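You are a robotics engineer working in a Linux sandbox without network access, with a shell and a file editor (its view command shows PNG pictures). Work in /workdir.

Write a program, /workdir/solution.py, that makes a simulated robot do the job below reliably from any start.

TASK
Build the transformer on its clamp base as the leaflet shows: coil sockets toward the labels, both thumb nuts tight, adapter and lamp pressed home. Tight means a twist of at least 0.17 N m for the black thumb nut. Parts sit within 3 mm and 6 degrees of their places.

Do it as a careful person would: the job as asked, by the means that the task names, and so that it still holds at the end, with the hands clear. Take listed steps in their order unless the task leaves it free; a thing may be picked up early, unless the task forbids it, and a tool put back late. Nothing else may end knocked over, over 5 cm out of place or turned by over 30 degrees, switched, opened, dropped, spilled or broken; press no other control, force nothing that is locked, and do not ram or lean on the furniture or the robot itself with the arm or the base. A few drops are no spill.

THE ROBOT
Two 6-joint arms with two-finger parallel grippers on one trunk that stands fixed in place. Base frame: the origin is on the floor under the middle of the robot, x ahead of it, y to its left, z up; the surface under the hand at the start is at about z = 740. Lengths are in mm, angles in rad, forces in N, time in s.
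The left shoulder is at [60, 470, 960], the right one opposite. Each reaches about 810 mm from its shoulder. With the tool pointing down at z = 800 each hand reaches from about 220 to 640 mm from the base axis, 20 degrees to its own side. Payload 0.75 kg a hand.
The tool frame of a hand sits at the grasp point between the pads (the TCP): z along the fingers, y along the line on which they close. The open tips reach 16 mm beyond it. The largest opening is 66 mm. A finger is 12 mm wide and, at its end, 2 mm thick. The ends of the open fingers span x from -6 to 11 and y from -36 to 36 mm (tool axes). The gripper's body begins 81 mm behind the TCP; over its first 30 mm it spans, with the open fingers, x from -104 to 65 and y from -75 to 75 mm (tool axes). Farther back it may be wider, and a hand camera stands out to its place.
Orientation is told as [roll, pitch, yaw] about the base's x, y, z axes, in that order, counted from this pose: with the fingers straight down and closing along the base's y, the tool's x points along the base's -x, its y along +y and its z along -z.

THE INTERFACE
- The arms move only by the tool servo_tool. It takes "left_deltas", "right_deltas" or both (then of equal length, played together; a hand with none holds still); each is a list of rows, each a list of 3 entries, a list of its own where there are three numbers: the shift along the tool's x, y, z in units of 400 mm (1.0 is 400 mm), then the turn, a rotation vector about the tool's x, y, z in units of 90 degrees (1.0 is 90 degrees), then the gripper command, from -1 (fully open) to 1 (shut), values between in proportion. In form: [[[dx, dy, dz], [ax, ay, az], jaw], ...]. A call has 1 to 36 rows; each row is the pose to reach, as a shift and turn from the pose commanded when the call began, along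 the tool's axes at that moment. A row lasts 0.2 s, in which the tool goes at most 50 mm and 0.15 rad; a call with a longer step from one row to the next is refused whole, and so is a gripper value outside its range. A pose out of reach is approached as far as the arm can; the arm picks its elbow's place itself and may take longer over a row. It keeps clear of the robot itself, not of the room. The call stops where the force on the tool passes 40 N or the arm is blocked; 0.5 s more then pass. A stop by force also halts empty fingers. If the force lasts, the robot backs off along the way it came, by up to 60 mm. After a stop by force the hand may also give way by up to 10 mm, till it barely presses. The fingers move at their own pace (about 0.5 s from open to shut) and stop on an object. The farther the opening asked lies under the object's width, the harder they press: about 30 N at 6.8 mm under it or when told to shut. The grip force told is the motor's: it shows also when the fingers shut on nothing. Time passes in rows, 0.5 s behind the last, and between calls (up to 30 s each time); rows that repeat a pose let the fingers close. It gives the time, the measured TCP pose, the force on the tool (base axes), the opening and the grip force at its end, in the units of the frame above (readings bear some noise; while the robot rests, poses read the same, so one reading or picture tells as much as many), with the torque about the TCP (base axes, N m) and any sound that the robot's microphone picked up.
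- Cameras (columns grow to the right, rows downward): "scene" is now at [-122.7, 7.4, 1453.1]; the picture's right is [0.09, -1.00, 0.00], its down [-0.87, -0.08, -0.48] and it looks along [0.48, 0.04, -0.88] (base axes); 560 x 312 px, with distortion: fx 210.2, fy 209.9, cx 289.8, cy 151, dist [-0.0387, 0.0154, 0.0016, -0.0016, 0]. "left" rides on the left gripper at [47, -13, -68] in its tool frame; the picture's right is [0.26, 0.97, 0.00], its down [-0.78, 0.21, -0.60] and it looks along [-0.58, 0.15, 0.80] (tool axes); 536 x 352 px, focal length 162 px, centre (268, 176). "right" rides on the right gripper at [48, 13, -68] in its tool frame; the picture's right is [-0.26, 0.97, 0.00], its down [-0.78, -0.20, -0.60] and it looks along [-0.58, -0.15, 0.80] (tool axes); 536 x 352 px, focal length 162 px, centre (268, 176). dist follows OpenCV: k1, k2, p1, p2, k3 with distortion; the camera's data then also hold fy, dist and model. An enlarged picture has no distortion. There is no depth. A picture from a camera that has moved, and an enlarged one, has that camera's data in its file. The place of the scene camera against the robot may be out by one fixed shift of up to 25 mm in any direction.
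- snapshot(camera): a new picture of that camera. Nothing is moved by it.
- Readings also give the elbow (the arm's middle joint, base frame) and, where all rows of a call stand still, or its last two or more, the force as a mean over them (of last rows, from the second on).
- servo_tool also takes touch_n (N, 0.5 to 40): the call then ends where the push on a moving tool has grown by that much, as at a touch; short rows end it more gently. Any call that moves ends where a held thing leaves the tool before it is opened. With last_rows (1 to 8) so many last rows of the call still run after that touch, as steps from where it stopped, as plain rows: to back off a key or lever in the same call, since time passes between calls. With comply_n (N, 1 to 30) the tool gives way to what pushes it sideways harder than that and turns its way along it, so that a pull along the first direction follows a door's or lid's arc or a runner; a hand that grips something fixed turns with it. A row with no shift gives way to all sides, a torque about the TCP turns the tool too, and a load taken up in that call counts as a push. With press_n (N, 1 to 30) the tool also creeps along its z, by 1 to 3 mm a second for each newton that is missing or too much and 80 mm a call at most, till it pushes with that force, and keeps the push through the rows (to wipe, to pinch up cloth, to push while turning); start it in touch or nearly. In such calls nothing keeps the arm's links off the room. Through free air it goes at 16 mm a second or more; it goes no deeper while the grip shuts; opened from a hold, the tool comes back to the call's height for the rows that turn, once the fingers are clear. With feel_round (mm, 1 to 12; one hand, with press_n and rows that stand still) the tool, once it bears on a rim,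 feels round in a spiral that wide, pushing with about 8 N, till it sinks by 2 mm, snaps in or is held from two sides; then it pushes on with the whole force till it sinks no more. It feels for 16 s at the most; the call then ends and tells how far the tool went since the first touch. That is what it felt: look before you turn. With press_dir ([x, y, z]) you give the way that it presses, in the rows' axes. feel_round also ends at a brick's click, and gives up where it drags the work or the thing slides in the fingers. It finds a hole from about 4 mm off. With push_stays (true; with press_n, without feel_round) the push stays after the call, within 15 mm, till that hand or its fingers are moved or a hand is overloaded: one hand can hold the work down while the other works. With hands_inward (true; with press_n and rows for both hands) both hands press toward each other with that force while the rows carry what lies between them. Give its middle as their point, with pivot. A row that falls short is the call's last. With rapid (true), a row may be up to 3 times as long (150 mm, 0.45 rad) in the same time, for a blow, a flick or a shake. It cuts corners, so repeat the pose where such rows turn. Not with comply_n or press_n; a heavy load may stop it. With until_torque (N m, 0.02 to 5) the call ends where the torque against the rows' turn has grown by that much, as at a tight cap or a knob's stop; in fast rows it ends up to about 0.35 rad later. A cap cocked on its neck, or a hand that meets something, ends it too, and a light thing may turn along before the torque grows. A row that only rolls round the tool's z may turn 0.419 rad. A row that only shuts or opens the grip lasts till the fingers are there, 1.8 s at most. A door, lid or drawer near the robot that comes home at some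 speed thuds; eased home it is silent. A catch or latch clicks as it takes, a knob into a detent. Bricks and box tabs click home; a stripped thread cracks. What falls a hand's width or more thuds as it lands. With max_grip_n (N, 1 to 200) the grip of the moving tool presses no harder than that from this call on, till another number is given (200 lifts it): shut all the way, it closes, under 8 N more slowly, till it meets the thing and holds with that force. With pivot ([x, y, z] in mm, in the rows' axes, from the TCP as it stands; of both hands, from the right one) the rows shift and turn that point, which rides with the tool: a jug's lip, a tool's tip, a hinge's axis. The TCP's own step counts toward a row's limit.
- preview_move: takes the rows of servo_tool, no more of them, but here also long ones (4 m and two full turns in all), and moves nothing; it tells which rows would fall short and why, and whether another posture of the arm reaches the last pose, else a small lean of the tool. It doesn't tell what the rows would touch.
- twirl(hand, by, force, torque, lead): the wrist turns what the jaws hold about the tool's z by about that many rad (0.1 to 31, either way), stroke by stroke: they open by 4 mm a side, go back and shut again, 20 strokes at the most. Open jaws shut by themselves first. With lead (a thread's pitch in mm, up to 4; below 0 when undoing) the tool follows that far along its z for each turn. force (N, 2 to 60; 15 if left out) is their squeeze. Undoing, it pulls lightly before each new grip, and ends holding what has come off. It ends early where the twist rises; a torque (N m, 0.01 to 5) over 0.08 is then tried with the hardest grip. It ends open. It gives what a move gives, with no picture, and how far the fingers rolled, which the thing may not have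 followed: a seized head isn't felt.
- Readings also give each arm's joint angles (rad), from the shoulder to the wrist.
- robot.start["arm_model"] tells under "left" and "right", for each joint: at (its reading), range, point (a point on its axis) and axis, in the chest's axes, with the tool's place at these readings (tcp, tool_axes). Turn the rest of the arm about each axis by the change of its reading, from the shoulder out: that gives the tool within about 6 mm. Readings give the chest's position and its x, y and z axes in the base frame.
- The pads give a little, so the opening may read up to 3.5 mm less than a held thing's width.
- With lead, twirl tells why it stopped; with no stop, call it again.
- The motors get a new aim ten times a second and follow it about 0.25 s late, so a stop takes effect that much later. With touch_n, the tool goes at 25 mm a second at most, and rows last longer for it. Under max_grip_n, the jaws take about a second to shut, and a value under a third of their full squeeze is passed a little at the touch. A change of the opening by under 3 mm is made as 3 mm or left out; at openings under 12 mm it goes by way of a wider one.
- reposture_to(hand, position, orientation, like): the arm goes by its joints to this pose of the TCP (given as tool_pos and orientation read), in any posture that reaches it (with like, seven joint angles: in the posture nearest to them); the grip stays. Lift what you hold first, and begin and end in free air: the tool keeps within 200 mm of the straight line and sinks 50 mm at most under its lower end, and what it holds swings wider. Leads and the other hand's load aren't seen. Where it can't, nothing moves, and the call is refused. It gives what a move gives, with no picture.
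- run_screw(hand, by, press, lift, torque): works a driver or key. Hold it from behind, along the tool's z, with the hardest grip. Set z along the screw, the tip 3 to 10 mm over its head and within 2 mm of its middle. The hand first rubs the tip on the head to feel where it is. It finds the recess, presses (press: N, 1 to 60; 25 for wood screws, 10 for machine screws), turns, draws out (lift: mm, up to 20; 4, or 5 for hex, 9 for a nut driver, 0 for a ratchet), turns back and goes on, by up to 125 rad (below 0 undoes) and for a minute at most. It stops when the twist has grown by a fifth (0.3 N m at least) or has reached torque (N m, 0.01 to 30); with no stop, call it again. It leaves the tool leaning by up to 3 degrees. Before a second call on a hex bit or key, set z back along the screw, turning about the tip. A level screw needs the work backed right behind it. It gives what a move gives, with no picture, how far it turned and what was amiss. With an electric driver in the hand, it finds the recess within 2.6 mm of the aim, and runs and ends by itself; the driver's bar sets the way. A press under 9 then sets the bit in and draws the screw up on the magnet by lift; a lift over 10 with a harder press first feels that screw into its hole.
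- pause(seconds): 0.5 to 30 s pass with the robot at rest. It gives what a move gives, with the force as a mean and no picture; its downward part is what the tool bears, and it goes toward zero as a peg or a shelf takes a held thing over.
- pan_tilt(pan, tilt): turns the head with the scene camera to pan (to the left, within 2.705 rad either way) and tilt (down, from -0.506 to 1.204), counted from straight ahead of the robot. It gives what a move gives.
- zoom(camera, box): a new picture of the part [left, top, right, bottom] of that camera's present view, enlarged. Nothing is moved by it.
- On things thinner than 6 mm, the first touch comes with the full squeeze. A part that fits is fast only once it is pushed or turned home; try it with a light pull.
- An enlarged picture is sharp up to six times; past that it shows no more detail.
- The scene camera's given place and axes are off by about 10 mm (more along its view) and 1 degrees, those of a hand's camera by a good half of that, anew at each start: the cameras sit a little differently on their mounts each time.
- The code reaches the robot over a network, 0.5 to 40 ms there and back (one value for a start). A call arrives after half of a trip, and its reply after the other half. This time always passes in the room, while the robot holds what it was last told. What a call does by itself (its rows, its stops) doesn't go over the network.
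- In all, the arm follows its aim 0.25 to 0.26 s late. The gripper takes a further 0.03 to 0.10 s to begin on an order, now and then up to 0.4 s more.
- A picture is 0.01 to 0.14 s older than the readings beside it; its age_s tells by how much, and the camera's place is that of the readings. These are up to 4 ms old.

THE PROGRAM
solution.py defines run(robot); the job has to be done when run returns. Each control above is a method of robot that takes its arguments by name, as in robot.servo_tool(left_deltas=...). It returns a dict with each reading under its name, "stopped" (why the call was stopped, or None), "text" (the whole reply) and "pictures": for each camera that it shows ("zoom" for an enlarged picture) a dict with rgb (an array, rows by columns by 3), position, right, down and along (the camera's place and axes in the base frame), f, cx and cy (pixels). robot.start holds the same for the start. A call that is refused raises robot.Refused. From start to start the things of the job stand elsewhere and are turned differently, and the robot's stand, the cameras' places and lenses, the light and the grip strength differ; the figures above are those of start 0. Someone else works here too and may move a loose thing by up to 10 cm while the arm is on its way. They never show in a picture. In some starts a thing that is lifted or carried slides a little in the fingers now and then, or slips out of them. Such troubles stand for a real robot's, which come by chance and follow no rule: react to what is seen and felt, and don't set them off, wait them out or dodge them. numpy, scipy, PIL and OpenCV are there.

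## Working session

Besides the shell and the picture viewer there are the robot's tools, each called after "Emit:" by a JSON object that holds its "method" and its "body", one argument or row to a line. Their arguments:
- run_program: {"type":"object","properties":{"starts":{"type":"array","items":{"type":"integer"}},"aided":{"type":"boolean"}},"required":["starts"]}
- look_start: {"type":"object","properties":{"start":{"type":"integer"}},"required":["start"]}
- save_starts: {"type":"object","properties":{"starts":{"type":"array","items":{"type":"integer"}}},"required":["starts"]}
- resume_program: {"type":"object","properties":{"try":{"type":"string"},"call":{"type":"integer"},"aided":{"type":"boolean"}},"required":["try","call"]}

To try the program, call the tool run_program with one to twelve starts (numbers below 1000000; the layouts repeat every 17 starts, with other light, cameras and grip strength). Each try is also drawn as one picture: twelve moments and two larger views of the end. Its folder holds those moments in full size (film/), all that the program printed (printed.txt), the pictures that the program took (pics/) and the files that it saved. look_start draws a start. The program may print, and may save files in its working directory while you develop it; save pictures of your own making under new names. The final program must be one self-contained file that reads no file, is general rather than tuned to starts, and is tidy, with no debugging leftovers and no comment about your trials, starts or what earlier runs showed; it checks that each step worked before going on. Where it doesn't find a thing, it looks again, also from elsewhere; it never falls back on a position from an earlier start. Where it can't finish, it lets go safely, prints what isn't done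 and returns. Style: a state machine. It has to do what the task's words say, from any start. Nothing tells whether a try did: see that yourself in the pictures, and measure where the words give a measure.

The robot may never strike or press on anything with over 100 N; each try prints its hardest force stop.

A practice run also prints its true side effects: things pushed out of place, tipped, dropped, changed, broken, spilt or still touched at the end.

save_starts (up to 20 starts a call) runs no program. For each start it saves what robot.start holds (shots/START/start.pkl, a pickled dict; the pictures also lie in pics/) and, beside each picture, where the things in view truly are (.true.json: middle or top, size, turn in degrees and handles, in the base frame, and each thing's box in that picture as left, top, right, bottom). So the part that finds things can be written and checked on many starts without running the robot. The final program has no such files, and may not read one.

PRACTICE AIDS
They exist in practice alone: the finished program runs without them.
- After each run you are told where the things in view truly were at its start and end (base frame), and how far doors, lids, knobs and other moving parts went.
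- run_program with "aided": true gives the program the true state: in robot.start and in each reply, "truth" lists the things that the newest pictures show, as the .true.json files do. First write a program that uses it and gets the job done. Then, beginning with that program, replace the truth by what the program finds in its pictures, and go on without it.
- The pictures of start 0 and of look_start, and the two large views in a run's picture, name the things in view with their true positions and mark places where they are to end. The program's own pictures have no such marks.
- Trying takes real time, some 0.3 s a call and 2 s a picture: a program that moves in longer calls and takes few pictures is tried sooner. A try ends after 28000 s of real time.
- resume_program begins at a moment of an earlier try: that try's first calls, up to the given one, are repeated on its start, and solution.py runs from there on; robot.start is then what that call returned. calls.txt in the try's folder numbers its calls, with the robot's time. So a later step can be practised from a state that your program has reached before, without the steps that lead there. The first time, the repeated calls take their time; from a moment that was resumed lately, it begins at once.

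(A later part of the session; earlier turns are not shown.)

```bash
cd /workdir && cat src/c_vision.py src/d_belief.py src/g_eyes.py src/h_search.py
```

```text
# ---------------------------------------------------------------------------
# Pictures, and fitting a shape's edges to one
# ---------------------------------------------------------------------------

MAT_RGB = np.array([71.0, 112.0, 86.0])
PAINTS = {
    "red": lambda r, g, b: ramp(r / g, 1.7, 2.3) * ramp(r, 25, 45),
    "blue": lambda r, g, b: ramp(b / g, 1.3, 1.55) * ramp(b / r, 1.7, 2.2) * ramp(b, 25, 45),
    "navy": lambda r, g, b: ramp(b / r, 0.9, 1.2) * ramp(b / g, 0.9, 1.02) * ramp(g, 130, 100),
    "copper": lambda r, g, b: ramp(r / g, 1.3, 1.7) * ramp(g, 80, 55),
    "black": lambda r, g, b: ramp(g, 80, 55) * ramp(r / b, 1.9, 1.5) * ramp(g / r, 1.4, 1.2),
    "iron": lambda r, g, b: np.maximum(
        ramp(np.maximum(r, g), 68, 48) * ramp(r / g, 1.9, 1.5) * ramp(b / g, 1.4, 1.2),
        ramp(r / b, 1.9, 1.5) * ramp(g / r, 1.42, 1.15) * ramp(b / r, 1.25, 1.1) * ramp(g, 150, 120)),
    "white": lambda r, g, b: ramp(r / b, 1.75, 1.45) * ramp(g / r, 1.2, 1.08) * ramp(r, 70, 110),
    "bulb": lambda r, g, b: ramp(r / b, 1.3, 1.5) * ramp(r / g, 1.27, 1.17) * ramp(g / r, 1.1, 1.0),
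    "wood": lambda r, g, b: (ramp(r / b, 1.55, 1.9) * ramp(r / g, 1.08, 1.2) * ramp(r / g, 1.9, 1.6)
                             * ramp(r, 45, 70)),
    "mat": lambda r, g, b: ramp(g / r, 1.2, 1.42) * ramp(g / b, 1.05, 1.2) * ramp(g, 35, 55),
    "finger": lambda r, g, b: ramp(np.maximum(np.maximum(r, g), b), 85, 60),
    "steel": lambda r, g, b: np.full_like(r, 0.6),
}


class View:
    """One picture, with colours scaled so that the mat looks like MAT_RGB."""

    def __init__(self, picture, gain=1.0):
        self.f, self.centre = picture["f"], np.array([picture["cx"], picture["cy"]]) - 0.5
        self.rgb = cv2.GaussianBlur((picture["rgb"] * gain).astype(np.float32), (0, 0), 0.7)
        self.size = np.array(self.rgb.shape[1::-1])
        axes = np.array([picture["right"], picture["down"], picture["along"]]).T
        self.told = pose(picture["position"], Rotation.from_matrix(axes).as_matrix())
        self._paints = {}

    def paint(self, name):
        if name not in self._paints:
            self._paints[name] = PAINTS[name](*cv2.split(self.rgb + 4)).astype(np.float32)
        return self._paints[name]

    def project(self, points):
        return self.f * points[..., :2] / np.maximum(points[..., 2:], 1e-3) + self.centre

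    def rays(self, pixels):
        xy = (np.asarray(pixels, float) - self.centre) / self.f
        return np.concatenate([xy, np.ones_like(xy[..., :1])], -1)

    def holds(self, pixels, border=0):
        return ((pixels >= border) & (pixels <= self.size - 1 - border)).all(-1)


def sample(image, pixels):
    pixels = np.ascontiguousarray(pixels, np.float32)
    return cv2.remap(image, pixels, None, cv2.INTER_LINEAR, borderMode=cv2.BORDER_REPLICATE)


class Outline:
    """The visible edge points of a shape at the pose T in the camera's frame.

    blockers lists (shape, pose in the camera's frame, margin) of what may hide them."""

    def __init__(self, view, shape, T, blockers=(), spacing=3.0):
        eye = inv(T)[:3, 3]
        sight = unit(eye - shape.point)
        front1, front2 = (shape.face1 * sight).sum(1), (shape.face2 * sight).sum(1)
        rim = front1 * front2 < 0
        crease = (front1 > 0.08) & (front2 > 0.08) & ~shape.smooth
        out = unit(np.cross(shape.tangent, sight))
        out *= np.where((out * shape.out).sum(1) < 0, -1, 1)[:, None]
        bulge = np.where(rim[:, None], out, shape.out) - shape.face1 - shape.face2
        local = shape.point + shape.rounding[:, None] * bulge
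        seen = apply(T, local)
        pixel = view.project(seen)
        index = np.flatnonzero((rim | crease) & (seen[:, 2] > 10) & view.holds(pixel, 3)
                               & (np.abs((shape.tangent * sight).sum(1)) < 0.97))
        run = unit(view.project(apply(T, local[index] + 0.1 * shape.tangent[index])) - pixel[index])
        cell = np.c_[pixel[index] / spacing, 4 * shape.out[index]].round()
        keep = np.sort(np.unique(cell, axis=0, return_index=True)[1])
        keep = keep[~shape.hides(eye, shape.point[index[keep]] + 0.1 * shape.out[index[keep]], -0.05)]
        self.unblocked = len(keep)
        for other, place, margin in blockers:
            back = inv(place)
            keep = keep[~other.hides(back[:3, 3], apply(back, seen[index[keep]]), margin)]
        self.index = index = index[keep]
        self.local, self.seen, self.pixel, self.run = local[index], seen[index], pixel[index], run[keep]
        self.rim, self.inside, self.outside = rim[index], shape.inside[index], shape.outside[index]
        across = self.run[:, ::-1] * (1, -1)
        outward = view.project(apply(T, self.local + 0.1 * out[index])) - self.pixel
        self.across = across * np.where((across * outward).sum(1) < 0, -1, 1)[:, None]
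        self.sharp = self.rim | (self.outside != "")
        self.slope = self.slope_along(view, T, self.across)

    def __len__(self):
        return len(self.index)

    def slope_along(self, view, T, way):
        """How far each point moves along way in the picture for a change of the pose."""
        depth = self.seen[:, 2:]
        g = np.c_[way, -(way * self.seen[:, :2] / depth).sum(1)] * view.f / depth @ T[:3, :3]
        return np.c_[g, np.cross(self.local, g)]

    def evidence(self, view, reach):
        """For each point and each offset across its edge, how well the picture shows that edge."""
        offsets = np.arange(-reach - 3, reach + 4)
        line = self.pixel[:, None] + offsets[:, None] * self.across[:, None]
        tone = sum(sample(view.rgb, line + k * self.run[:, None]) for k in (-1.5, 0, 1.5)) / 3
        step = np.linalg.norm(tone[:, 4:-2] - tone[:, 2:-4], axis=2)
        contrast = step / np.sqrt(2 * (tone[:, 4:-2] + tone[:, 2:-4]).mean(2) + 32)
        colour = np.ones_like(step)
        for name in set(self.inside) - {"steel"}:
            mine = self.inside == name
            paint = sample(view.paint(name), line[mine])
            inner, outer = np.maximum(paint[:, :-6], paint[:, 1:-5]), paint[:, 6:]
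            apart = np.where(self.sharp[mine, None], 1 - 0.5 * outer, 0.2 + 0.8 * outer)
            colour[mine] = (0.1 + 0.9 * inner) * apart
        for name in set(self.outside) - {""}:
            mine = self.outside == name
            paint = sample(view.paint(name), line[mine])
            colour[mine] *= 0.3 + 0.7 * np.maximum(paint[:, 6:], paint[:, 5:-1])
        colour[self.inside == "steel"] *= 0.6
        return step, ramp(contrast, 0.25, 1.2) * colour * view.holds(line[:, 3:-3], 1)


class Fit:
    """Fits the pose T of a shape in the camera's frame, given its covariance beforehand."""

    PIXEL_ERROR = 1.6

    def __init__(self, view, shape, T, covariance, blockers=(), search=True):
        self.view, self.shape, self.blockers = view, shape, blockers
        self.expected, self.T = T, T
        self.covariance, self.firmness = covariance, np.linalg.inv(covariance)
        self.count, self.support, self.visible = 0, 0.0, 0.0
        self.information, self.pull = np.zeros((6, 6)), np.zeros(6)
        if search:
            self._search()
        for reach, widths in ((9, (4, 3, 2)), (6, (2, 1.5, 1.1)), (4, (1.1, 0.9, 0.8))):
            if not self._refine(reach, widths):
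                break

    def _search(self):
        """Coarse to fine random search for the pose that puts the edges on likely pixels."""
        random, scatter = np.random.default_rng(0), self.covariance * 1.5
        for _ in range(4):
            edge = Outline(self.view, self.shape, self.T, self.blockers, spacing=7)
            if len(edge) < 8:
                return
            doubt = np.sqrt(np.percentile(np.einsum("ij,jk,ik->i", edge.slope, scatter, edge.slope), 75))
            if doubt < 1.5:
                return
            reach = int(min(3 * doubt + 4, 120))
            score = (edge.evidence(self.view, reach)[1] * np.where(edge.sharp, 1, 0.4)[:, None]).astype(np.float32)
            blur = max(1.0, doubt / 4)
            score = cv2.dilate(score, np.ones((1, 2 * int(blur / 1.5) + 1), np.uint8))
            score = cv2.GaussianBlur(score, (0, 1), blur, borderType=cv2.BORDER_REPLICATE)
            offset, mean = change_between(self.expected, self.T), np.zeros(6)
            rows = np.arange(len(edge))
            for count in (2500, 600, 600):
                tries = mean + random.standard_normal((count, 6)) @ np.linalg.cholesky(scatter).T
                tries[0] = mean
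                at = np.clip(tries @ edge.slope.T + reach + 0.5, 0, 2 * reach).astype(int)
                cost = np.einsum("ij,jk,ik->i", tries + offset, self.firmness, tries + offset)
                mean = tries[np.argmax(score[rows, at].mean(1) - 0.003 * cost)]
                scatter = scatter * 0.3
            scatter = scatter * 0.16 / 0.3 ** 3
            self.T = nudge(self.T, mean)

    def _refine(self, reach, widths):
        edge = Outline(self.view, self.shape, self.T, self.blockers)
        if len(edge) < 8:
            self.count, self.support = 0, 0.0
            return False
        step, score = edge.evidence(self.view, reach + 1)
        before, at, after = step[:, :-2], step[:, 1:-1], step[:, 2:]
        strength = (at >= before) * (at > after) * score[:, 1:-1]
        bend = np.minimum(before - 2 * at + after, -1e-6)
        place = np.arange(-reach, reach + 1) + np.clip(0.5 * (before - after) / bend, -0.5, 0.5)
        trust = np.where(edge.sharp, 1, 0.35) / self.PIXEL_ERROR ** 2
        offset, move = change_between(self.expected, self.T), np.zeros(6)
        for width in np.repeat(widths, 2):
            likely = strength * np.exp(-0.5 * ((place - (edge.slope @ move)[:, None]) / width) ** 2)
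            total = likely.sum(1)
            found = (likely * place).sum(1) / (total + 1e-9)
            weight = total / (total + 0.15)
            weighted = edge.slope.T * weight * trust / max(1, width)
            self.information = weighted @ edge.slope
            move = np.linalg.solve(self.information + self.firmness, weighted @ found - self.firmness @ offset)
        self.T = nudge(self.T, move)
        self.pull = (self.information + self.firmness) @ change_between(self.expected, self.T)
        self.edge, self.weight, self.miss = edge, weight, found - edge.slope @ move
        self.count = float(weight.sum())
        self.support = float(np.average(weight, weights=trust))
        self.visible = len(edge) / edge.unblocked
        return True


# ---------------------------------------------------------------------------
# What the robot believes: a tree of poses under one Kalman filter
# ---------------------------------------------------------------------------

class Belief:
    def __init__(self):
        self.nodes, self.covariance = [], np.zeros((0, 0))

    def add(self, node, covariance):
        self.nodes.append(node)
        self.covariance = np.pad(self.covariance, (0, 6))
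        self.covariance[-6:, -6:] = covariance
        return slice(len(self.covariance) - 6, len(self.covariance))

    def slope(self, node):
        """How a node's pose, in world axes, follows the filter's state."""
        J = np.zeros((6, len(self.covariance)))
        while node:
            J[:, node.slot] = node.slope()
            node = node.parent
        return J

    def link(self, origin, node):
        """The pose of node as seen from origin, its slope and its covariance."""
        H = adjoint(inv(node.place)) @ (self.slope(node) - self.slope(origin))
        covariance = H @ self.covariance @ H.T + spread(0.01, 0.005)
        return (inv(origin.place) if origin else np.eye(4)) @ node.place, H, covariance

    def correct(self, H, information, pull, floor):
        """Takes in a fit; floor is the error that no number of edge points removes."""
        soften = np.linalg.inv(np.eye(6) + information @ floor)
        information, pull = soften @ information, soften @ pull
        cross = self.covariance @ H.T
        gain = cross @ np.linalg.inv(np.eye(6) + information @ H @ cross)
        self.covariance -= gain @ information @ cross.T
        self.covariance = (self.covariance + self.covariance.T) / 2
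        change = gain @ pull
        for node in self.nodes:
            node.shift(change[node.slot])


class Node:
    """A pose, given in the frame of its parent."""

    def __init__(self, belief, parent, local, covariance):
        self.belief, self.parent, self.local = belief, parent, local
        self.slot = belief.add(self, covariance)

    @property
    def place(self):
        return self.parent.place @ self.local if self.parent else self.local

    def slope(self):
        return adjoint(self.place)

    def shift(self, change):
        self.local = nudge(self.local, change)

    def doubt(self, covariance):
        self.belief.covariance[self.slot, self.slot] += covariance

    def fade(self, kept, covariance):
        """Lets the node's pose relax toward its parent's, and renews its scatter."""
        self.local = nudge(np.eye(4), kept * change_between(np.eye(4), self.local))
        self.belief.covariance[self.slot] *= kept
        self.belief.covariance[:, self.slot] *= kept
        self.doubt((1 - kept ** 2) * covariance)

    def hang_on(self, parent):
        """Changes the parent and keeps the place."""
        self.local, H, _ = self.belief.link(parent, self)
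        self.parent = parent
        P = self.belief.covariance
        P[self.slot] = H @ P
        P[:, self.slot] = P @ H.T

    def put(self, parent, local, covariance):
        """Starts afresh from a new pose."""
        self.fade(0, covariance)
        self.parent, self.local = parent, local


class Thing(Node):
    def __init__(self, belief, name, kind):
        super().__init__(belief, None, np.eye(4), spread(1, 1))
        self.name, self.kind, self.known = name, kind, False

    @property
    def shape(self):
        return self.kind.shape

    @property
    def middle(self):
        return apply(self.place, self.shape.middle)


# ---------------------------------------------------------------------------
# Cameras
# ---------------------------------------------------------------------------

class Camera:
    MAX_ZOOM = 6.0

    def __init__(self, robot, name, node):
        picture = robot.start["pictures"][name]
        self.robot, self.name, self.node, self.f = robot, name, node, picture["f"]
        self.size = np.array(picture["rgb"].shape[1::-1], float)
        self.matrix = np.array([(self.f, 0, picture["cx"]), (0, self.f, picture["cy"]), (0, 0, 1)], float)
        self.distortion = np.array(picture.get("dist", np.zeros(5)), float)
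        self.gain = np.ones(3)
        self.balance(picture["rgb"])

    def balance(self, rgb):
        """Sets the colour gains from the green mat in a picture."""
        colours = cv2.blur(rgb, (3, 3)).reshape(-1, 3)
        r, g, b = colours.T.astype(float)
        mat = (g > 1.15 * r) & (g > 1.15 * b) & (g > 45)
        if mat.sum() > 1000:
            self.gain = MAT_RGB / np.median(colours[mat], 0)

    def pixels(self, points):
        seen = apply(inv(self.node.place), points)
        seen[:, 2] = np.maximum(seen[:, 2], 0.3 * np.abs(seen[:, :2]).max(1))
        return cv2.projectPoints(seen, np.zeros(3), np.zeros(3), self.matrix, self.distortion)[0][:, 0]

    def enlarge(self, middle, zoom):
        half = self.size / zoom / 2
        middle = np.clip(middle, half, self.size - half)
        area = np.r_[middle - half, middle + half].clip(0, np.tile(self.size, 2))
        return self.robot.zoom(camera=self.name, box=area.tolist())["pictures"]["zoom"]

    def look_at(self, points, margin=6):
        """The most enlarged view that holds the points."""
        pixels = self.pixels(points).clip(0, self.size)
        zoom = np.clip((self.size / (np.ptp(pixels, axis=0) + 2 * margin)).min(), 1, self.MAX_ZOOM)
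        return View(self.enlarge((pixels.min(0) + pixels.max(0)) / 2, zoom), self.gain)

    def panorama(self, points, f):
        """One view of the points with focal length f, put together from several pictures."""
        pixels, zoom = self.pixels(points).clip(0, self.size), min(f / self.f, self.MAX_ZOOM)
        tile = self.size / zoom
        low, high = pixels.min(0) + tile / 2, pixels.max(0) - tile / 2
        counts = np.ceil(np.maximum(high - low, 0) / (0.92 * tile)).astype(int) + 1
        tiles = [self.enlarge(middle, zoom) for middle in itertools.product(*map(np.linspace, low, high, counts))]
        corners = np.array([((0, 0), self.size) - np.array([t["cx"], t["cy"]]) for t in tiles])
        corners *= f / np.array([t["f"] for t in tiles])[:, None, None]
        centre = -corners.min((0, 1))
        size = np.ceil(corners.max((0, 1)) + centre).astype(int)
        rgb = np.zeros((size[1], size[0], 3), np.uint8)
        for t in tiles:
            scale = f / t["f"]
            shift = centre - 0.5 - scale * (np.array([t["cx"], t["cy"]]) - 0.5)
            cv2.warpAffine(t["rgb"], np.c_[scale * np.eye(2), shift], tuple(size), rgb,
                           cv2.INTER_LINEAR, cv2.BORDER_TRANSPARENT)
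        return View(dict(tiles[0], rgb=rgb, f=f, cx=centre[0], cy=centre[1]), self.gain)


# ---------------------------------------------------------------------------
# Finding a thing anywhere in a view
# ---------------------------------------------------------------------------

LYING = (2.5, 2.5, 0.4), (0.5, 0.5, 8)  # how well a found pose is known, in mm and degrees
LEANING = (2.5, 2.5, 1.5), (4, 4, 8)


@functools.lru_cache
def lying_turns(kind):
    """The different turns in which a thing can lie, each with a cost for being unusual."""
    turns = {}
    for (rank, rest), k in itertools.product(enumerate(kind.rests), range(36)):
        R = rot_z(k * 10 * DEG) @ rest
        turns.setdefault(max(tuple((R @ twin).round(2).ravel() + 0.0) for twin in kind.twins), (R, 0.03 * min(rank, 2)))
    return list(turns.values())


def fill(image, pixels, value):
    hull = cv2.convexHull((pixels.clip(-2e4, 2e4) * 16).astype(np.int32))
    cv2.fillConvexPoly(image, hull, value, cv2.LINE_8, 4)


class Search:
    """Matches a kind's silhouettes to the colours that nothing known explains, then fits its edges."""

    def __init__(self, view, eye, kind, ground, blockers):
        self.view, self.eye, self.kind, self.ground, self.blockers = view, eye, kind, ground, blockers
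        wood, mat = view.paint("wood"), view.paint("mat")
        bare = mat if kind is BOARD else np.maximum(wood, mat)
        colour = np.max([view.paint(name) for name in kind.colours], 0)
        self.unexplained = np.ones_like(mat)
        for shape, place, _ in blockers:
            for solid in shape.solids:
                seen = apply(place, solid.corners)
                if seen[:, 2].max() > 10:
                    fill(self.unexplained, view.project(seen), 0)
        self.unexplained = cv2.erode(self.unexplained, np.ones((3, 3), np.uint8))
        self.merits = cv2.merge([1.5 * colour - 0.5 - 0.5 * bare, 0.6 - 1.2 * bare, -colour]) * self.unexplained[..., None]
        self.colour = colour * self.unexplained * self._table(np.maximum(wood, mat))

    @staticmethod
    def _table(bare):
        """Which pixels lie within the outline of the mat and the board."""
        count, labels, stats, _ = cv2.connectedComponentsWithStats((cv2.blur(bare, (9, 9)) > 0.6).astype(np.uint8))
        table = np.zeros_like(bare)
        if count > 1:
            large = 1 + np.flatnonzero(stats[1:, 4] > 0.1 * stats[1:, 4].max())
            fill(table, np.argwhere(np.isin(labels, large))[:, ::-1], 1)
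        return table

    def point(self, pixel, height):
        """Where the line of sight through a pixel reaches a height."""
        ray = self.eye[:3, :3] @ self.view.rays(pixel)
        return self.eye[:3, 3] + ray * (height - self.eye[2, 3]) / min(ray[2], -0.05)

    def pixels_per_mm(self, point):
        return self.view.f / norm(point - self.eye[:3, 3])

    def seeds(self, count):
        """Pixels in the middle of patches of the right colour and about the right size."""
        height = BOARD_TOP + np.ptp(self.kind.shape.corners, axis=0).min() / 2
        size = np.sqrt(np.sort(np.ptp(self.kind.shape.corners, axis=0))[1:].prod())
        shrink = max(size * self.pixels_per_mm(self.point(self.view.size / 2, height)) / 16, 1)
        small = cv2.resize(self.colour, None, fx=1 / shrink, fy=1 / shrink, interpolation=cv2.INTER_AREA)
        blurred = [cv2.GaussianBlur(small, (0, 0), sigma, borderType=cv2.BORDER_CONSTANT) for sigma in (4, 12)]
        response, found = blurred[0] - 0.8 * blurred[1], []
        while len(found) < count and response.max() > 0.05:
            cell = np.unravel_index(response.argmax(), response.shape)[::-1]
            cv2.circle(response, cell, 11, 0, -1)
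            pixel = (np.array(cell) + 0.5) * shrink - 0.5
            x, y, _ = self.point(pixel, height)
            if 170 < x < (1100 if self.kind is LEAFLET else 780) and abs(y) < 500:
                found.append(pixel)
        return found

    def lying(self, pixel, R, floor):
        """The pose with the turn R whose middle is seen at the pixel."""
        middle = R @ self.kind.shape.middle
        return pose(self.point(pixel, floor + middle[2] - (self.kind.skin @ R[2]).min()) - middle, R)

    def match(self, poses, reach):
        """For poses near each other: their best merits, and where their middles are then seen."""
        shape, back = self.kind.shape, inv(self.eye)
        middle = apply(poses[0], shape.middle)
        scale = min(30 / (shape.radius * self.pixels_per_mm(middle)), 1)
        half, reach = 44, int(30 * reach)
        centre = self.view.project(apply(back, middle))
        levels = int(np.log2(1 / scale))
        merits = self.merits[::2 ** levels, ::2 ** levels]
        warp = np.c_[scale * 2 ** levels * np.eye(2), half + reach - scale * centre]
        patch = cv2.warpAffine(merits, warp, (2 * (half + reach) + 1,) * 2)
        for T in poses:
            seen = back @ T
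            origin = self.view.project(apply(seen, shape.middle))
            stamp = np.zeros((2 * half + 1, 2 * half + 1, 3), np.float32)
            for solid in sorted(shape.solids, key=lambda s: -norm(apply(seen, s.middle))):
                trim = solid.paint in ("steel", "bulb") and self.kind is not BAR
                fill(stamp, (self.view.project(apply(seen, solid.corners)) - origin) * scale + half, (1 - trim, trim, 0))
            whole = stamp.sum(2)
            stamp[..., 2] = cv2.dilate(whole, np.ones((7, 7), np.uint8)) - whole
            _, merit, _, at = cv2.minMaxLoc(cv2.matchTemplate(patch, stamp, cv2.TM_CCORR))
            yield merit / max(whole.sum(), 1), centre + (np.array(at) - reach) / scale

    def rest(self, pixel, R):
        """Where a thing seen at the pixel with about the turn R rests, and how well that is known."""
        T = self.lying(pixel, R, BOARD_TOP)
        for _ in range(3):
            T, flat = self.ground.settle(self.kind, pose(T[:3, 3], R))
            middle = apply(T, self.kind.shape.middle)
            T = shifted(T, self.point(pixel, middle[2]) - middle)
        shift, angle = LYING if flat else LEANING
        return T, spread(np.array(shift) * (1, 1, 0) * max(self.kind.shape.radius / 40, 1) + np.array(shift) * UP, angle, T)

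    def best(self, camera_doubt, favourites=()):
        """The best (rating, pose, covariance) of all; favourites are (pose, covariance) to try as well."""
        turns, guesses = lying_turns(self.kind), []
        for seed in self.seeds(6):
            floor = float(self.ground.under(self.point(seed, BOARD_TOP)))
            matches = self.match([self.lying(seed, R, min(floor, BOARD_TOP)) for R, _ in turns], 0.8)
            guesses += [(merit - cost, pixel, R, cost) for (merit, pixel), (R, cost) in zip(matches, turns)]
        guesses.sort(key=lambda guess: -guess[0])
        tries, results = [(T, covariance, 0) for T, covariance in favourites], [(0, None, None)]
        for merit, pixel, R, cost in guesses:
            if merit < max(guesses[0][0] - 0.25, 0.1) or len(tries) >= 7:
                break
            T = self.lying(pixel, R, BOARD_TOP)
            if not any(same_place(self.kind, T, other, 0.6 * self.kind.shape.radius, 35) for other, _, _ in tries[len(favourites):]):
                tries.append((*self.rest(pixel, R), cost))
        for T, covariance, cost in tries:
            seen = inv(self.eye) @ T
            across = adjoint(inv(seen))
            fit = Fit(self.view, self.kind.shape, seen, covariance + across @ camera_doubt @ across.T, self.blockers)
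            if fit.count > 12:
                merit, _ = next(self.match([self.eye @ fit.T], 0))
                results.append((merit + fit.support * min(fit.visible + 0.4, 1) - cost, T, covariance, fit))
        return max(results, key=lambda result: result[0])


def mismatch(kind, T, goal):
    """By how many mm and degrees the pose T misses goal, or a twin of goal."""
    angle = min(norm(turn_of(T[:3, :3].T @ goal[:3, :3] @ twin)) for twin in kind.twins)
    return norm(apply(T, kind.shape.middle) - apply(goal, kind.shape.middle)), angle / DEG


def same_place(kind, T, other, distance, angle):
    return bool((np.array(mismatch(kind, T, other)) < (distance, angle)).all())
```

```bash
cd /workdir && cat src/e_arm.py
```

```text
# ---------------------------------------------------------------------------
# Kinematics, for whole arrays of postures at once
# ---------------------------------------------------------------------------

SHOULDERS = {"left": np.array([60.0, 470.0, 960.0]), "right": np.array([60.0, -470.0, 960.0])}
UPPER_ARM, ELBOW_SET, FOREARM, HAND_LENGTH = np.hypot(60, 300), np.arctan2(60, 300), 300.0, 199.7
TOOL_IN_WRIST, TOOL_DOWN = rot_y(90 * DEG), rot_y(np.pi)
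LOWEST = np.array([-2.0, -1.5, 0.42, -2.9, 0.22, -2.95])
HIGHEST = np.array([2.0, 1.15, 2.95, 2.9, 2.0, 2.95])


def spin(axis, angles):
    i, j = (axis + 1) % 3, (axis + 2) % 3
    R = np.zeros(np.shape(angles) + (3, 3))
    R[..., axis, axis] = 1
    R[..., i, i] = R[..., j, j] = np.cos(angles)
    R[..., j, i] = np.sin(angles)
    R[..., i, j] = -R[..., j, i]
    return R


def chain(q):
    """Tool pose, elbow, wrist and joint axes, from the shoulder."""
    q = np.moveaxis(np.asarray(q, float), -1, 0)
    waist = spin(2, q[0])
    elbow = waist @ spin(1, q[1]) @ np.array([60.0, 0, 300])
    forearm = waist @ spin(1, q[1] + q[2] - 90 * DEG)
    wrist = elbow + FOREARM * forearm[..., 0]
    pitched = forearm @ spin(0, q[3]) @ spin(1, q[4])
    T = np.zeros(q.shape[1:] + (4, 4))
    T[..., :3, :3] = pitched @ spin(0, q[5]) @ TOOL_IN_WRIST
    T[..., :3, 3], T[..., 3, 3] = wrist + HAND_LENGTH * pitched[..., 0], 1
    axes = [waist[..., 2], waist[..., 1], waist[..., 1], forearm[..., 0], pitched[..., 1], pitched[..., 0]]
    return T, elbow, wrist, np.stack(axes, -2)


def forward(q):
    return chain(q)[0]


def jacobian(q):
    """Change of the tool's pose, along its own axes, per change of each joint."""
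    T, elbow, wrist, axes = chain(q)
    levers = T[:3, 3] - np.array([np.zeros(3), np.zeros(3), elbow, wrist, wrist, wrist])
    return np.hstack([np.cross(axes, levers) @ T[:3, :3], axes @ T[:3, :3]]).T


def inverse(T):
    """Joint angles with the elbow up and the wrist bent forward; a stretched arm if out of reach."""
    wrist = T[..., :3, 3] - HAND_LENGTH * T[..., :3, 2]
    out, up = np.hypot(wrist[..., 0], wrist[..., 1]), wrist[..., 2]
    cosine = (out ** 2 + up ** 2 - UPPER_ARM ** 2 - FOREARM ** 2) / (2 * UPPER_ARM * FOREARM)
    bend = np.arccos(np.clip(cosine, -1, 0.99))
    waist = np.arctan2(wrist[..., 1], wrist[..., 0])
    lift = np.arctan2(out, up) - np.arctan2(FOREARM * np.sin(bend), UPPER_ARM + FOREARM * np.cos(bend))
    M = np.swapaxes(spin(2, waist) @ spin(1, lift + bend - 90 * DEG), -1, -2) @ T[..., :3, :3] @ TOOL_IN_WRIST.T
    return np.stack([waist, lift - ELBOW_SET, bend + ELBOW_SET, np.arctan2(M[..., 1, 0], -M[..., 2, 0]),
                     np.arccos(np.clip(M[..., 0, 0], -1, 1)), np.arctan2(M[..., 0, 1], M[..., 0, 2])], -1)


def strain(q):
    """A cost that rises toward the limits of the joints and is infinite near them."""
    spare = np.minimum(q - LOWEST, HIGHEST - q) - (0, 0.03, 0.1, 0.1, 0.08, 0.1)
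    cost = (ramp(spare, 0.35, 0) ** 2).sum(-1) + 0.04 * q[..., 3] ** 2
    return np.where((spare > 0).all(-1), cost, np.inf)


def blend(A, B, part):
    return nudge(A, part * change_between(A, B))


# ---------------------------------------------------------------------------
# Driving an arm
# ---------------------------------------------------------------------------

class Setback(Exception):
    """A step has not worked; the job may go on after a fresh look."""


class Linkage(Node):
    """The joints: their readings, and the offsets by which the true angles differ."""

    def __init__(self, belief, root, read):
        self.belief, self.parent, self.read, self.offsets = belief, root, read, np.zeros(6)
        self.slot = belief.add(self, np.diag([0.015, 0.02, 0.02, 0.03, 0.03, 0.03]) ** 2)

    @property
    def local(self):
        return forward(self.read + self.offsets)

    def slope(self):
        return adjoint(self.place) @ jacobian(self.read + self.offsets)

    def shift(self, change):
        self.offsets = self.offsets + change


class Drive:
    """How far the aim must lead each soft joint: its sag, plus its friction in the way it moves.

    A Kalman filter learns the rest: a drift of the tool's pose that changes as the aim moves on,
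    and for each joint an offset and more or less friction."""

    STIFFNESS = np.array([100.0, 265, 227, 50, 100, 20])  # N m / rad
    SAG = np.array([0, 26, 9.5, 38, 17.6, 0]) / 1000  # rad, with the hand 500 mm out from the joint
    FRICTION = np.array([2.3, 2.9, 2.8, 2.3, 2.9, 2.6]) / 1000
    LOAD_FRICTION = np.array([0, 17.3, 5.6, 0, 0, 0]) / 1000
    SCATTER = np.diag(np.repeat([0.7, 0.002, 0.001, 0.0007], [3, 3, 6, 6]) ** 2)
    MEMORY = np.repeat([30.0, 1000, 1e5], 6)  # mm

    def __init__(self):
        self.learned, self.covariance = np.zeros(18), self.SCATTER.copy()

    def slope(self, q, way):
        to_tool = np.kron(np.eye(2), forward(q)[:3, :3].T)
        return np.c_[np.linalg.solve(jacobian(q), to_tool), np.eye(6), np.diag(way)]

    def lead(self, q, way, push, weight):
        """push is the force that the tool is to exert and weight what it carries, in N."""
        T, elbow, wrist, axes = chain(q)
        joints = np.array([np.zeros(3), np.zeros(3), elbow, wrist, wrist, wrist])
        lever = (np.cross((wrist + T[:3, 3]) / 2 - joints, UP) * axes).sum(1) / 500
        bend = jacobian(q)[:3].T @ ((push + weight * UP) @ T[:3, :3]) / 1000 / self.STIFFNESS
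        friction = self.FRICTION + self.LOAD_FRICTION * np.abs(lever) * (1 + weight / 25)
        return self.SAG * lever + bend + way * friction + self.slope(q, way) @ self.learned

    def forget(self, distance):
        kept = np.exp(-distance / self.MEMORY)
        self.learned *= kept
        self.covariance = self.covariance * np.outer(kept, kept) + self.SCATTER * (1 - kept ** 2)

    def learn(self, q, way, moved, shortfall):
        """Returns the part of the joints' shortfall that is real, not rounding of the encoders."""
        H = self.slope(q, way) * moved[:, None]
        cross = self.covariance @ H.T
        gain = cross @ np.linalg.inv(H @ cross + 0.001 ** 2 * np.eye(6))
        self.learned += gain @ shortfall
        self.covariance -= gain @ cross.T
        return H @ gain @ shortfall


class Arm:
    CAMERAS = {
        "left": pose((47.4, -12.5, -68), Rotation.from_euler("ZX", (75.16, -36.63), degrees=True).as_matrix()),
        "right": pose((47.3, 12.5, -67.8), Rotation.from_euler("ZX", (104.84, -36.62), degrees=True).as_matrix())}
    SLACK = spread(0.7, 0.2)
    ROUNDING = 0.0014  # of the joint readings

    def __init__(self, robot, side, belief):
        self.robot, self.side = robot, side
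        self.root = Node(belief, None, pose(SHOULDERS[side]), spread((3, 3, 4), 0.3))
        self.joints = Linkage(belief, self.root, self.reading(robot.start))
        self.tool = Node(belief, self.joints, np.eye(4), self.SLACK)
        self.camera = Node(belief, self.tool, self.CAMERAS[side], spread(5, 0.5))
        self.drive, self.push, self.way = Drive(), np.zeros(3), np.zeros(6)
        self.aim = self.goal = self.joints.read
        self.jaw, self.load, self.reply = FULL_OPENING, None, robot.start

    @property
    def place(self):
        return self.tool.place

    @property
    def opening(self):
        return self.reply[self.side + "_gripper_width"]

    @property
    def posture(self):
        return self.joints.read + self.joints.offsets

    def reading(self, reply):
        """The joint readings, refined by the finer reading of the tool's pose."""
        mirror = -1 if self.side == "left" else 1
        q = np.delete(reply[self.side + "_joint angles"], 2) * (mirror, 1, 1, mirror, 1, mirror)
        told = pose(reply[self.side + "_tool_pos"] - SHOULDERS[self.side],
                    Rotation.from_euler("xyz", reply[self.side + "_orientation"]).as_matrix() @ TOOL_DOWN)
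        weights = np.array([0.004] * 3 + [1.0] * 3)
        J, miss = jacobian(q) * weights[:, None], change_between(forward(q), told) * weights
        return q + np.linalg.solve(J.T @ J + np.eye(6), J.T @ miss)

    def take_over(self):
        """Sets the servo's aim to a known pose near the present one, as rows count from it."""
        self.way, self.goal = np.zeros(6), self.joints.read
        self.aim = self.aim_for(self.goal, self.way)
        T = forward(self.aim)
        self.reply = self.robot.reposture_to(
            hand=self.side, position=(T[:3, 3] + SHOULDERS[self.side]).tolist(),
            orientation=Rotation.from_matrix(T[:3, :3] @ TOOL_DOWN).as_euler("xyz").tolist(),
            like=list(self.reply[self.side + "_joint angles"]))
        self.note(self.reading(self.reply))

    def posture_for(self, T):
        return inverse(inv(self.root.place) @ T @ inv(self.tool.local))

    def place_at(self, q):
        return self.root.place @ forward(q) @ self.tool.local

    def send(self, aims, jaws=None, **options):
        """Plays one row for each aim, split into as many rows and calls as the servo needs."""
        rows, last = [], self.aim
        for aim, jaw in zip(aims, jaws or [self.jaw] * len(aims)):
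            step = change_between(forward(last), forward(aim))
            pure_roll = norm(step[:5] * (1, 1, 1, 200, 200)) < 1e-6
            count = int(max(norm(step[:3]) / 47, norm(step[3:]) / (0.41 if pure_roll else 0.142))) + 1
            rows += [(last + (aim - last) * (k + 1) / count, jaw) for k in range(count)]
            last = aim
        while rows:
            origin, deltas = forward(self.aim), []
            while rows and len(deltas) < 36 and not (deltas and norm(deltas[-1][1]) > 1.7):
                self.aim, self.jaw = rows.pop(0)
                step = change_between(origin, forward(self.aim))
                deltas.append([list(step[:3] / 400), list(step[3:] / (90 * DEG)), 1 - 2 * self.jaw / FULL_OPENING])
            self.reply = self.robot.servo_tool(**{self.side + "_deltas": deltas}, **options)
            if self.reply["stopped"]:
                self.aim = self.goal = self.reading(self.reply)
                self.note(self.aim)
                raise Setback(f"the {self.side} arm was stopped: {self.reply['stopped']}")
        return self.reading(self.reply)

    def note(self, read):
        distance = norm((read - self.joints.read) * (500, 500, 300, 200, 200, 100))
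        self.tool.fade(np.exp(-(distance + min(distance, 3)) / 150), self.SLACK)
        self.joints.read = read

    def aim_for(self, goal, way):
        return goal + self.drive.lead(goal, way, self.push, self.load.kind.weight if self.load else 0)

    def follow(self, postures, free=True, dwell=0):
        """Goes through the postures, a row for each. A move that is not free may meet resistance."""
        start = last = self.joints.read if free else self.goal
        rows, way = [], self.way
        for goal in np.asarray(postures) - self.joints.offsets:
            moving = np.abs(goal - last) > 0.0003
            way, last = np.where(moving, np.sign(goal - last), way), np.where(moving, goal, last)
            rows.append((goal, way))
        step = change_between(forward(self.aim), forward(self.aim_for(goal, way)))
        self.drive.forget(norm(step[:3]) + 380 * norm(step[3:]) + 0.5)
        read = self.send([self.aim_for(*row) for row in rows + rows[-1:] * dwell])
        self.goal, self.way = goal, way
        if free:
            moved = last != start
            real = self.drive.learn(goal, way, moved, goal - read)
            read = np.clip(np.where(moved, goal - real, start), read - self.ROUNDING, read + self.ROUNDING)
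        self.note(read)

    def travel(self, waypoints):
        """Goes along straight lines in joint space, easing in and out of each."""
        postures, last = [], self.posture
        for q in waypoints:
            along_way = forward(np.linspace(last, q, 8))
            steps = np.array([change_between(a, b) for a, b in zip(along_way, along_way[1:])])
            rows = max(np.linalg.norm(steps[:, :3], axis=1).sum() / 34, np.linalg.norm(steps[:, 3:], axis=1).sum() / 0.115,
                       np.abs(q - last).max() / 0.14)
            speed = np.minimum(np.minimum(np.arange(int(rows) + 3) + 1, np.arange(int(rows) + 3)[::-1] + 0.7), 3)
            postures += [last + (q - last) * part for part in speed.cumsum() / speed.sum()]
            last = q
        self.follow(postures, dwell=1)

    def slide(self, T, pace=10.0, free=True, dwell=0):
        """Takes the tool straight to T at pace mm a row."""
        start = self.place if free else self.place_at(self.goal + self.joints.offsets)
        step = change_between(start, T)
        count = int(max(norm(step[:3]), 120 * norm(step[3:])) / pace) + 1
        postures = np.array([self.posture_for(blend(start, T, (k + 1) / count)) for k in range(count)])
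        beyond = np.maximum(LOWEST - postures, postures - HIGHEST).max() > 0.07
        if beyond or np.abs(np.diff(postures, axis=0, prepend=[self.posture])).max() > 1:
            raise Setback(f"the {self.side} arm cannot reach")
        self.follow(postures, free, dwell)

    def settle(self, T, within=0.6, pace=10.0):
        for _ in range(5):
            miss = change_between(self.place, T)
            if norm(miss[:3]) < within and norm(miss[3:]) < within / 50:
                break
            self.slide(T, pace, dwell=1)

    def set_jaw(self, opening, **options):
        """Opens or shuts the fingers while the joints rest in the middle of their friction."""
        self.way, self.goal = np.zeros(6), self.joints.read
        aim = self.aim_for(self.goal, self.way)
        opening = float(np.clip(opening, 0, FULL_OPENING))
        read = self.send([aim] * 3, [self.jaw, opening, opening], **options)
        self.note(np.clip(self.goal, read - self.ROUNDING, read + self.ROUNDING))
```

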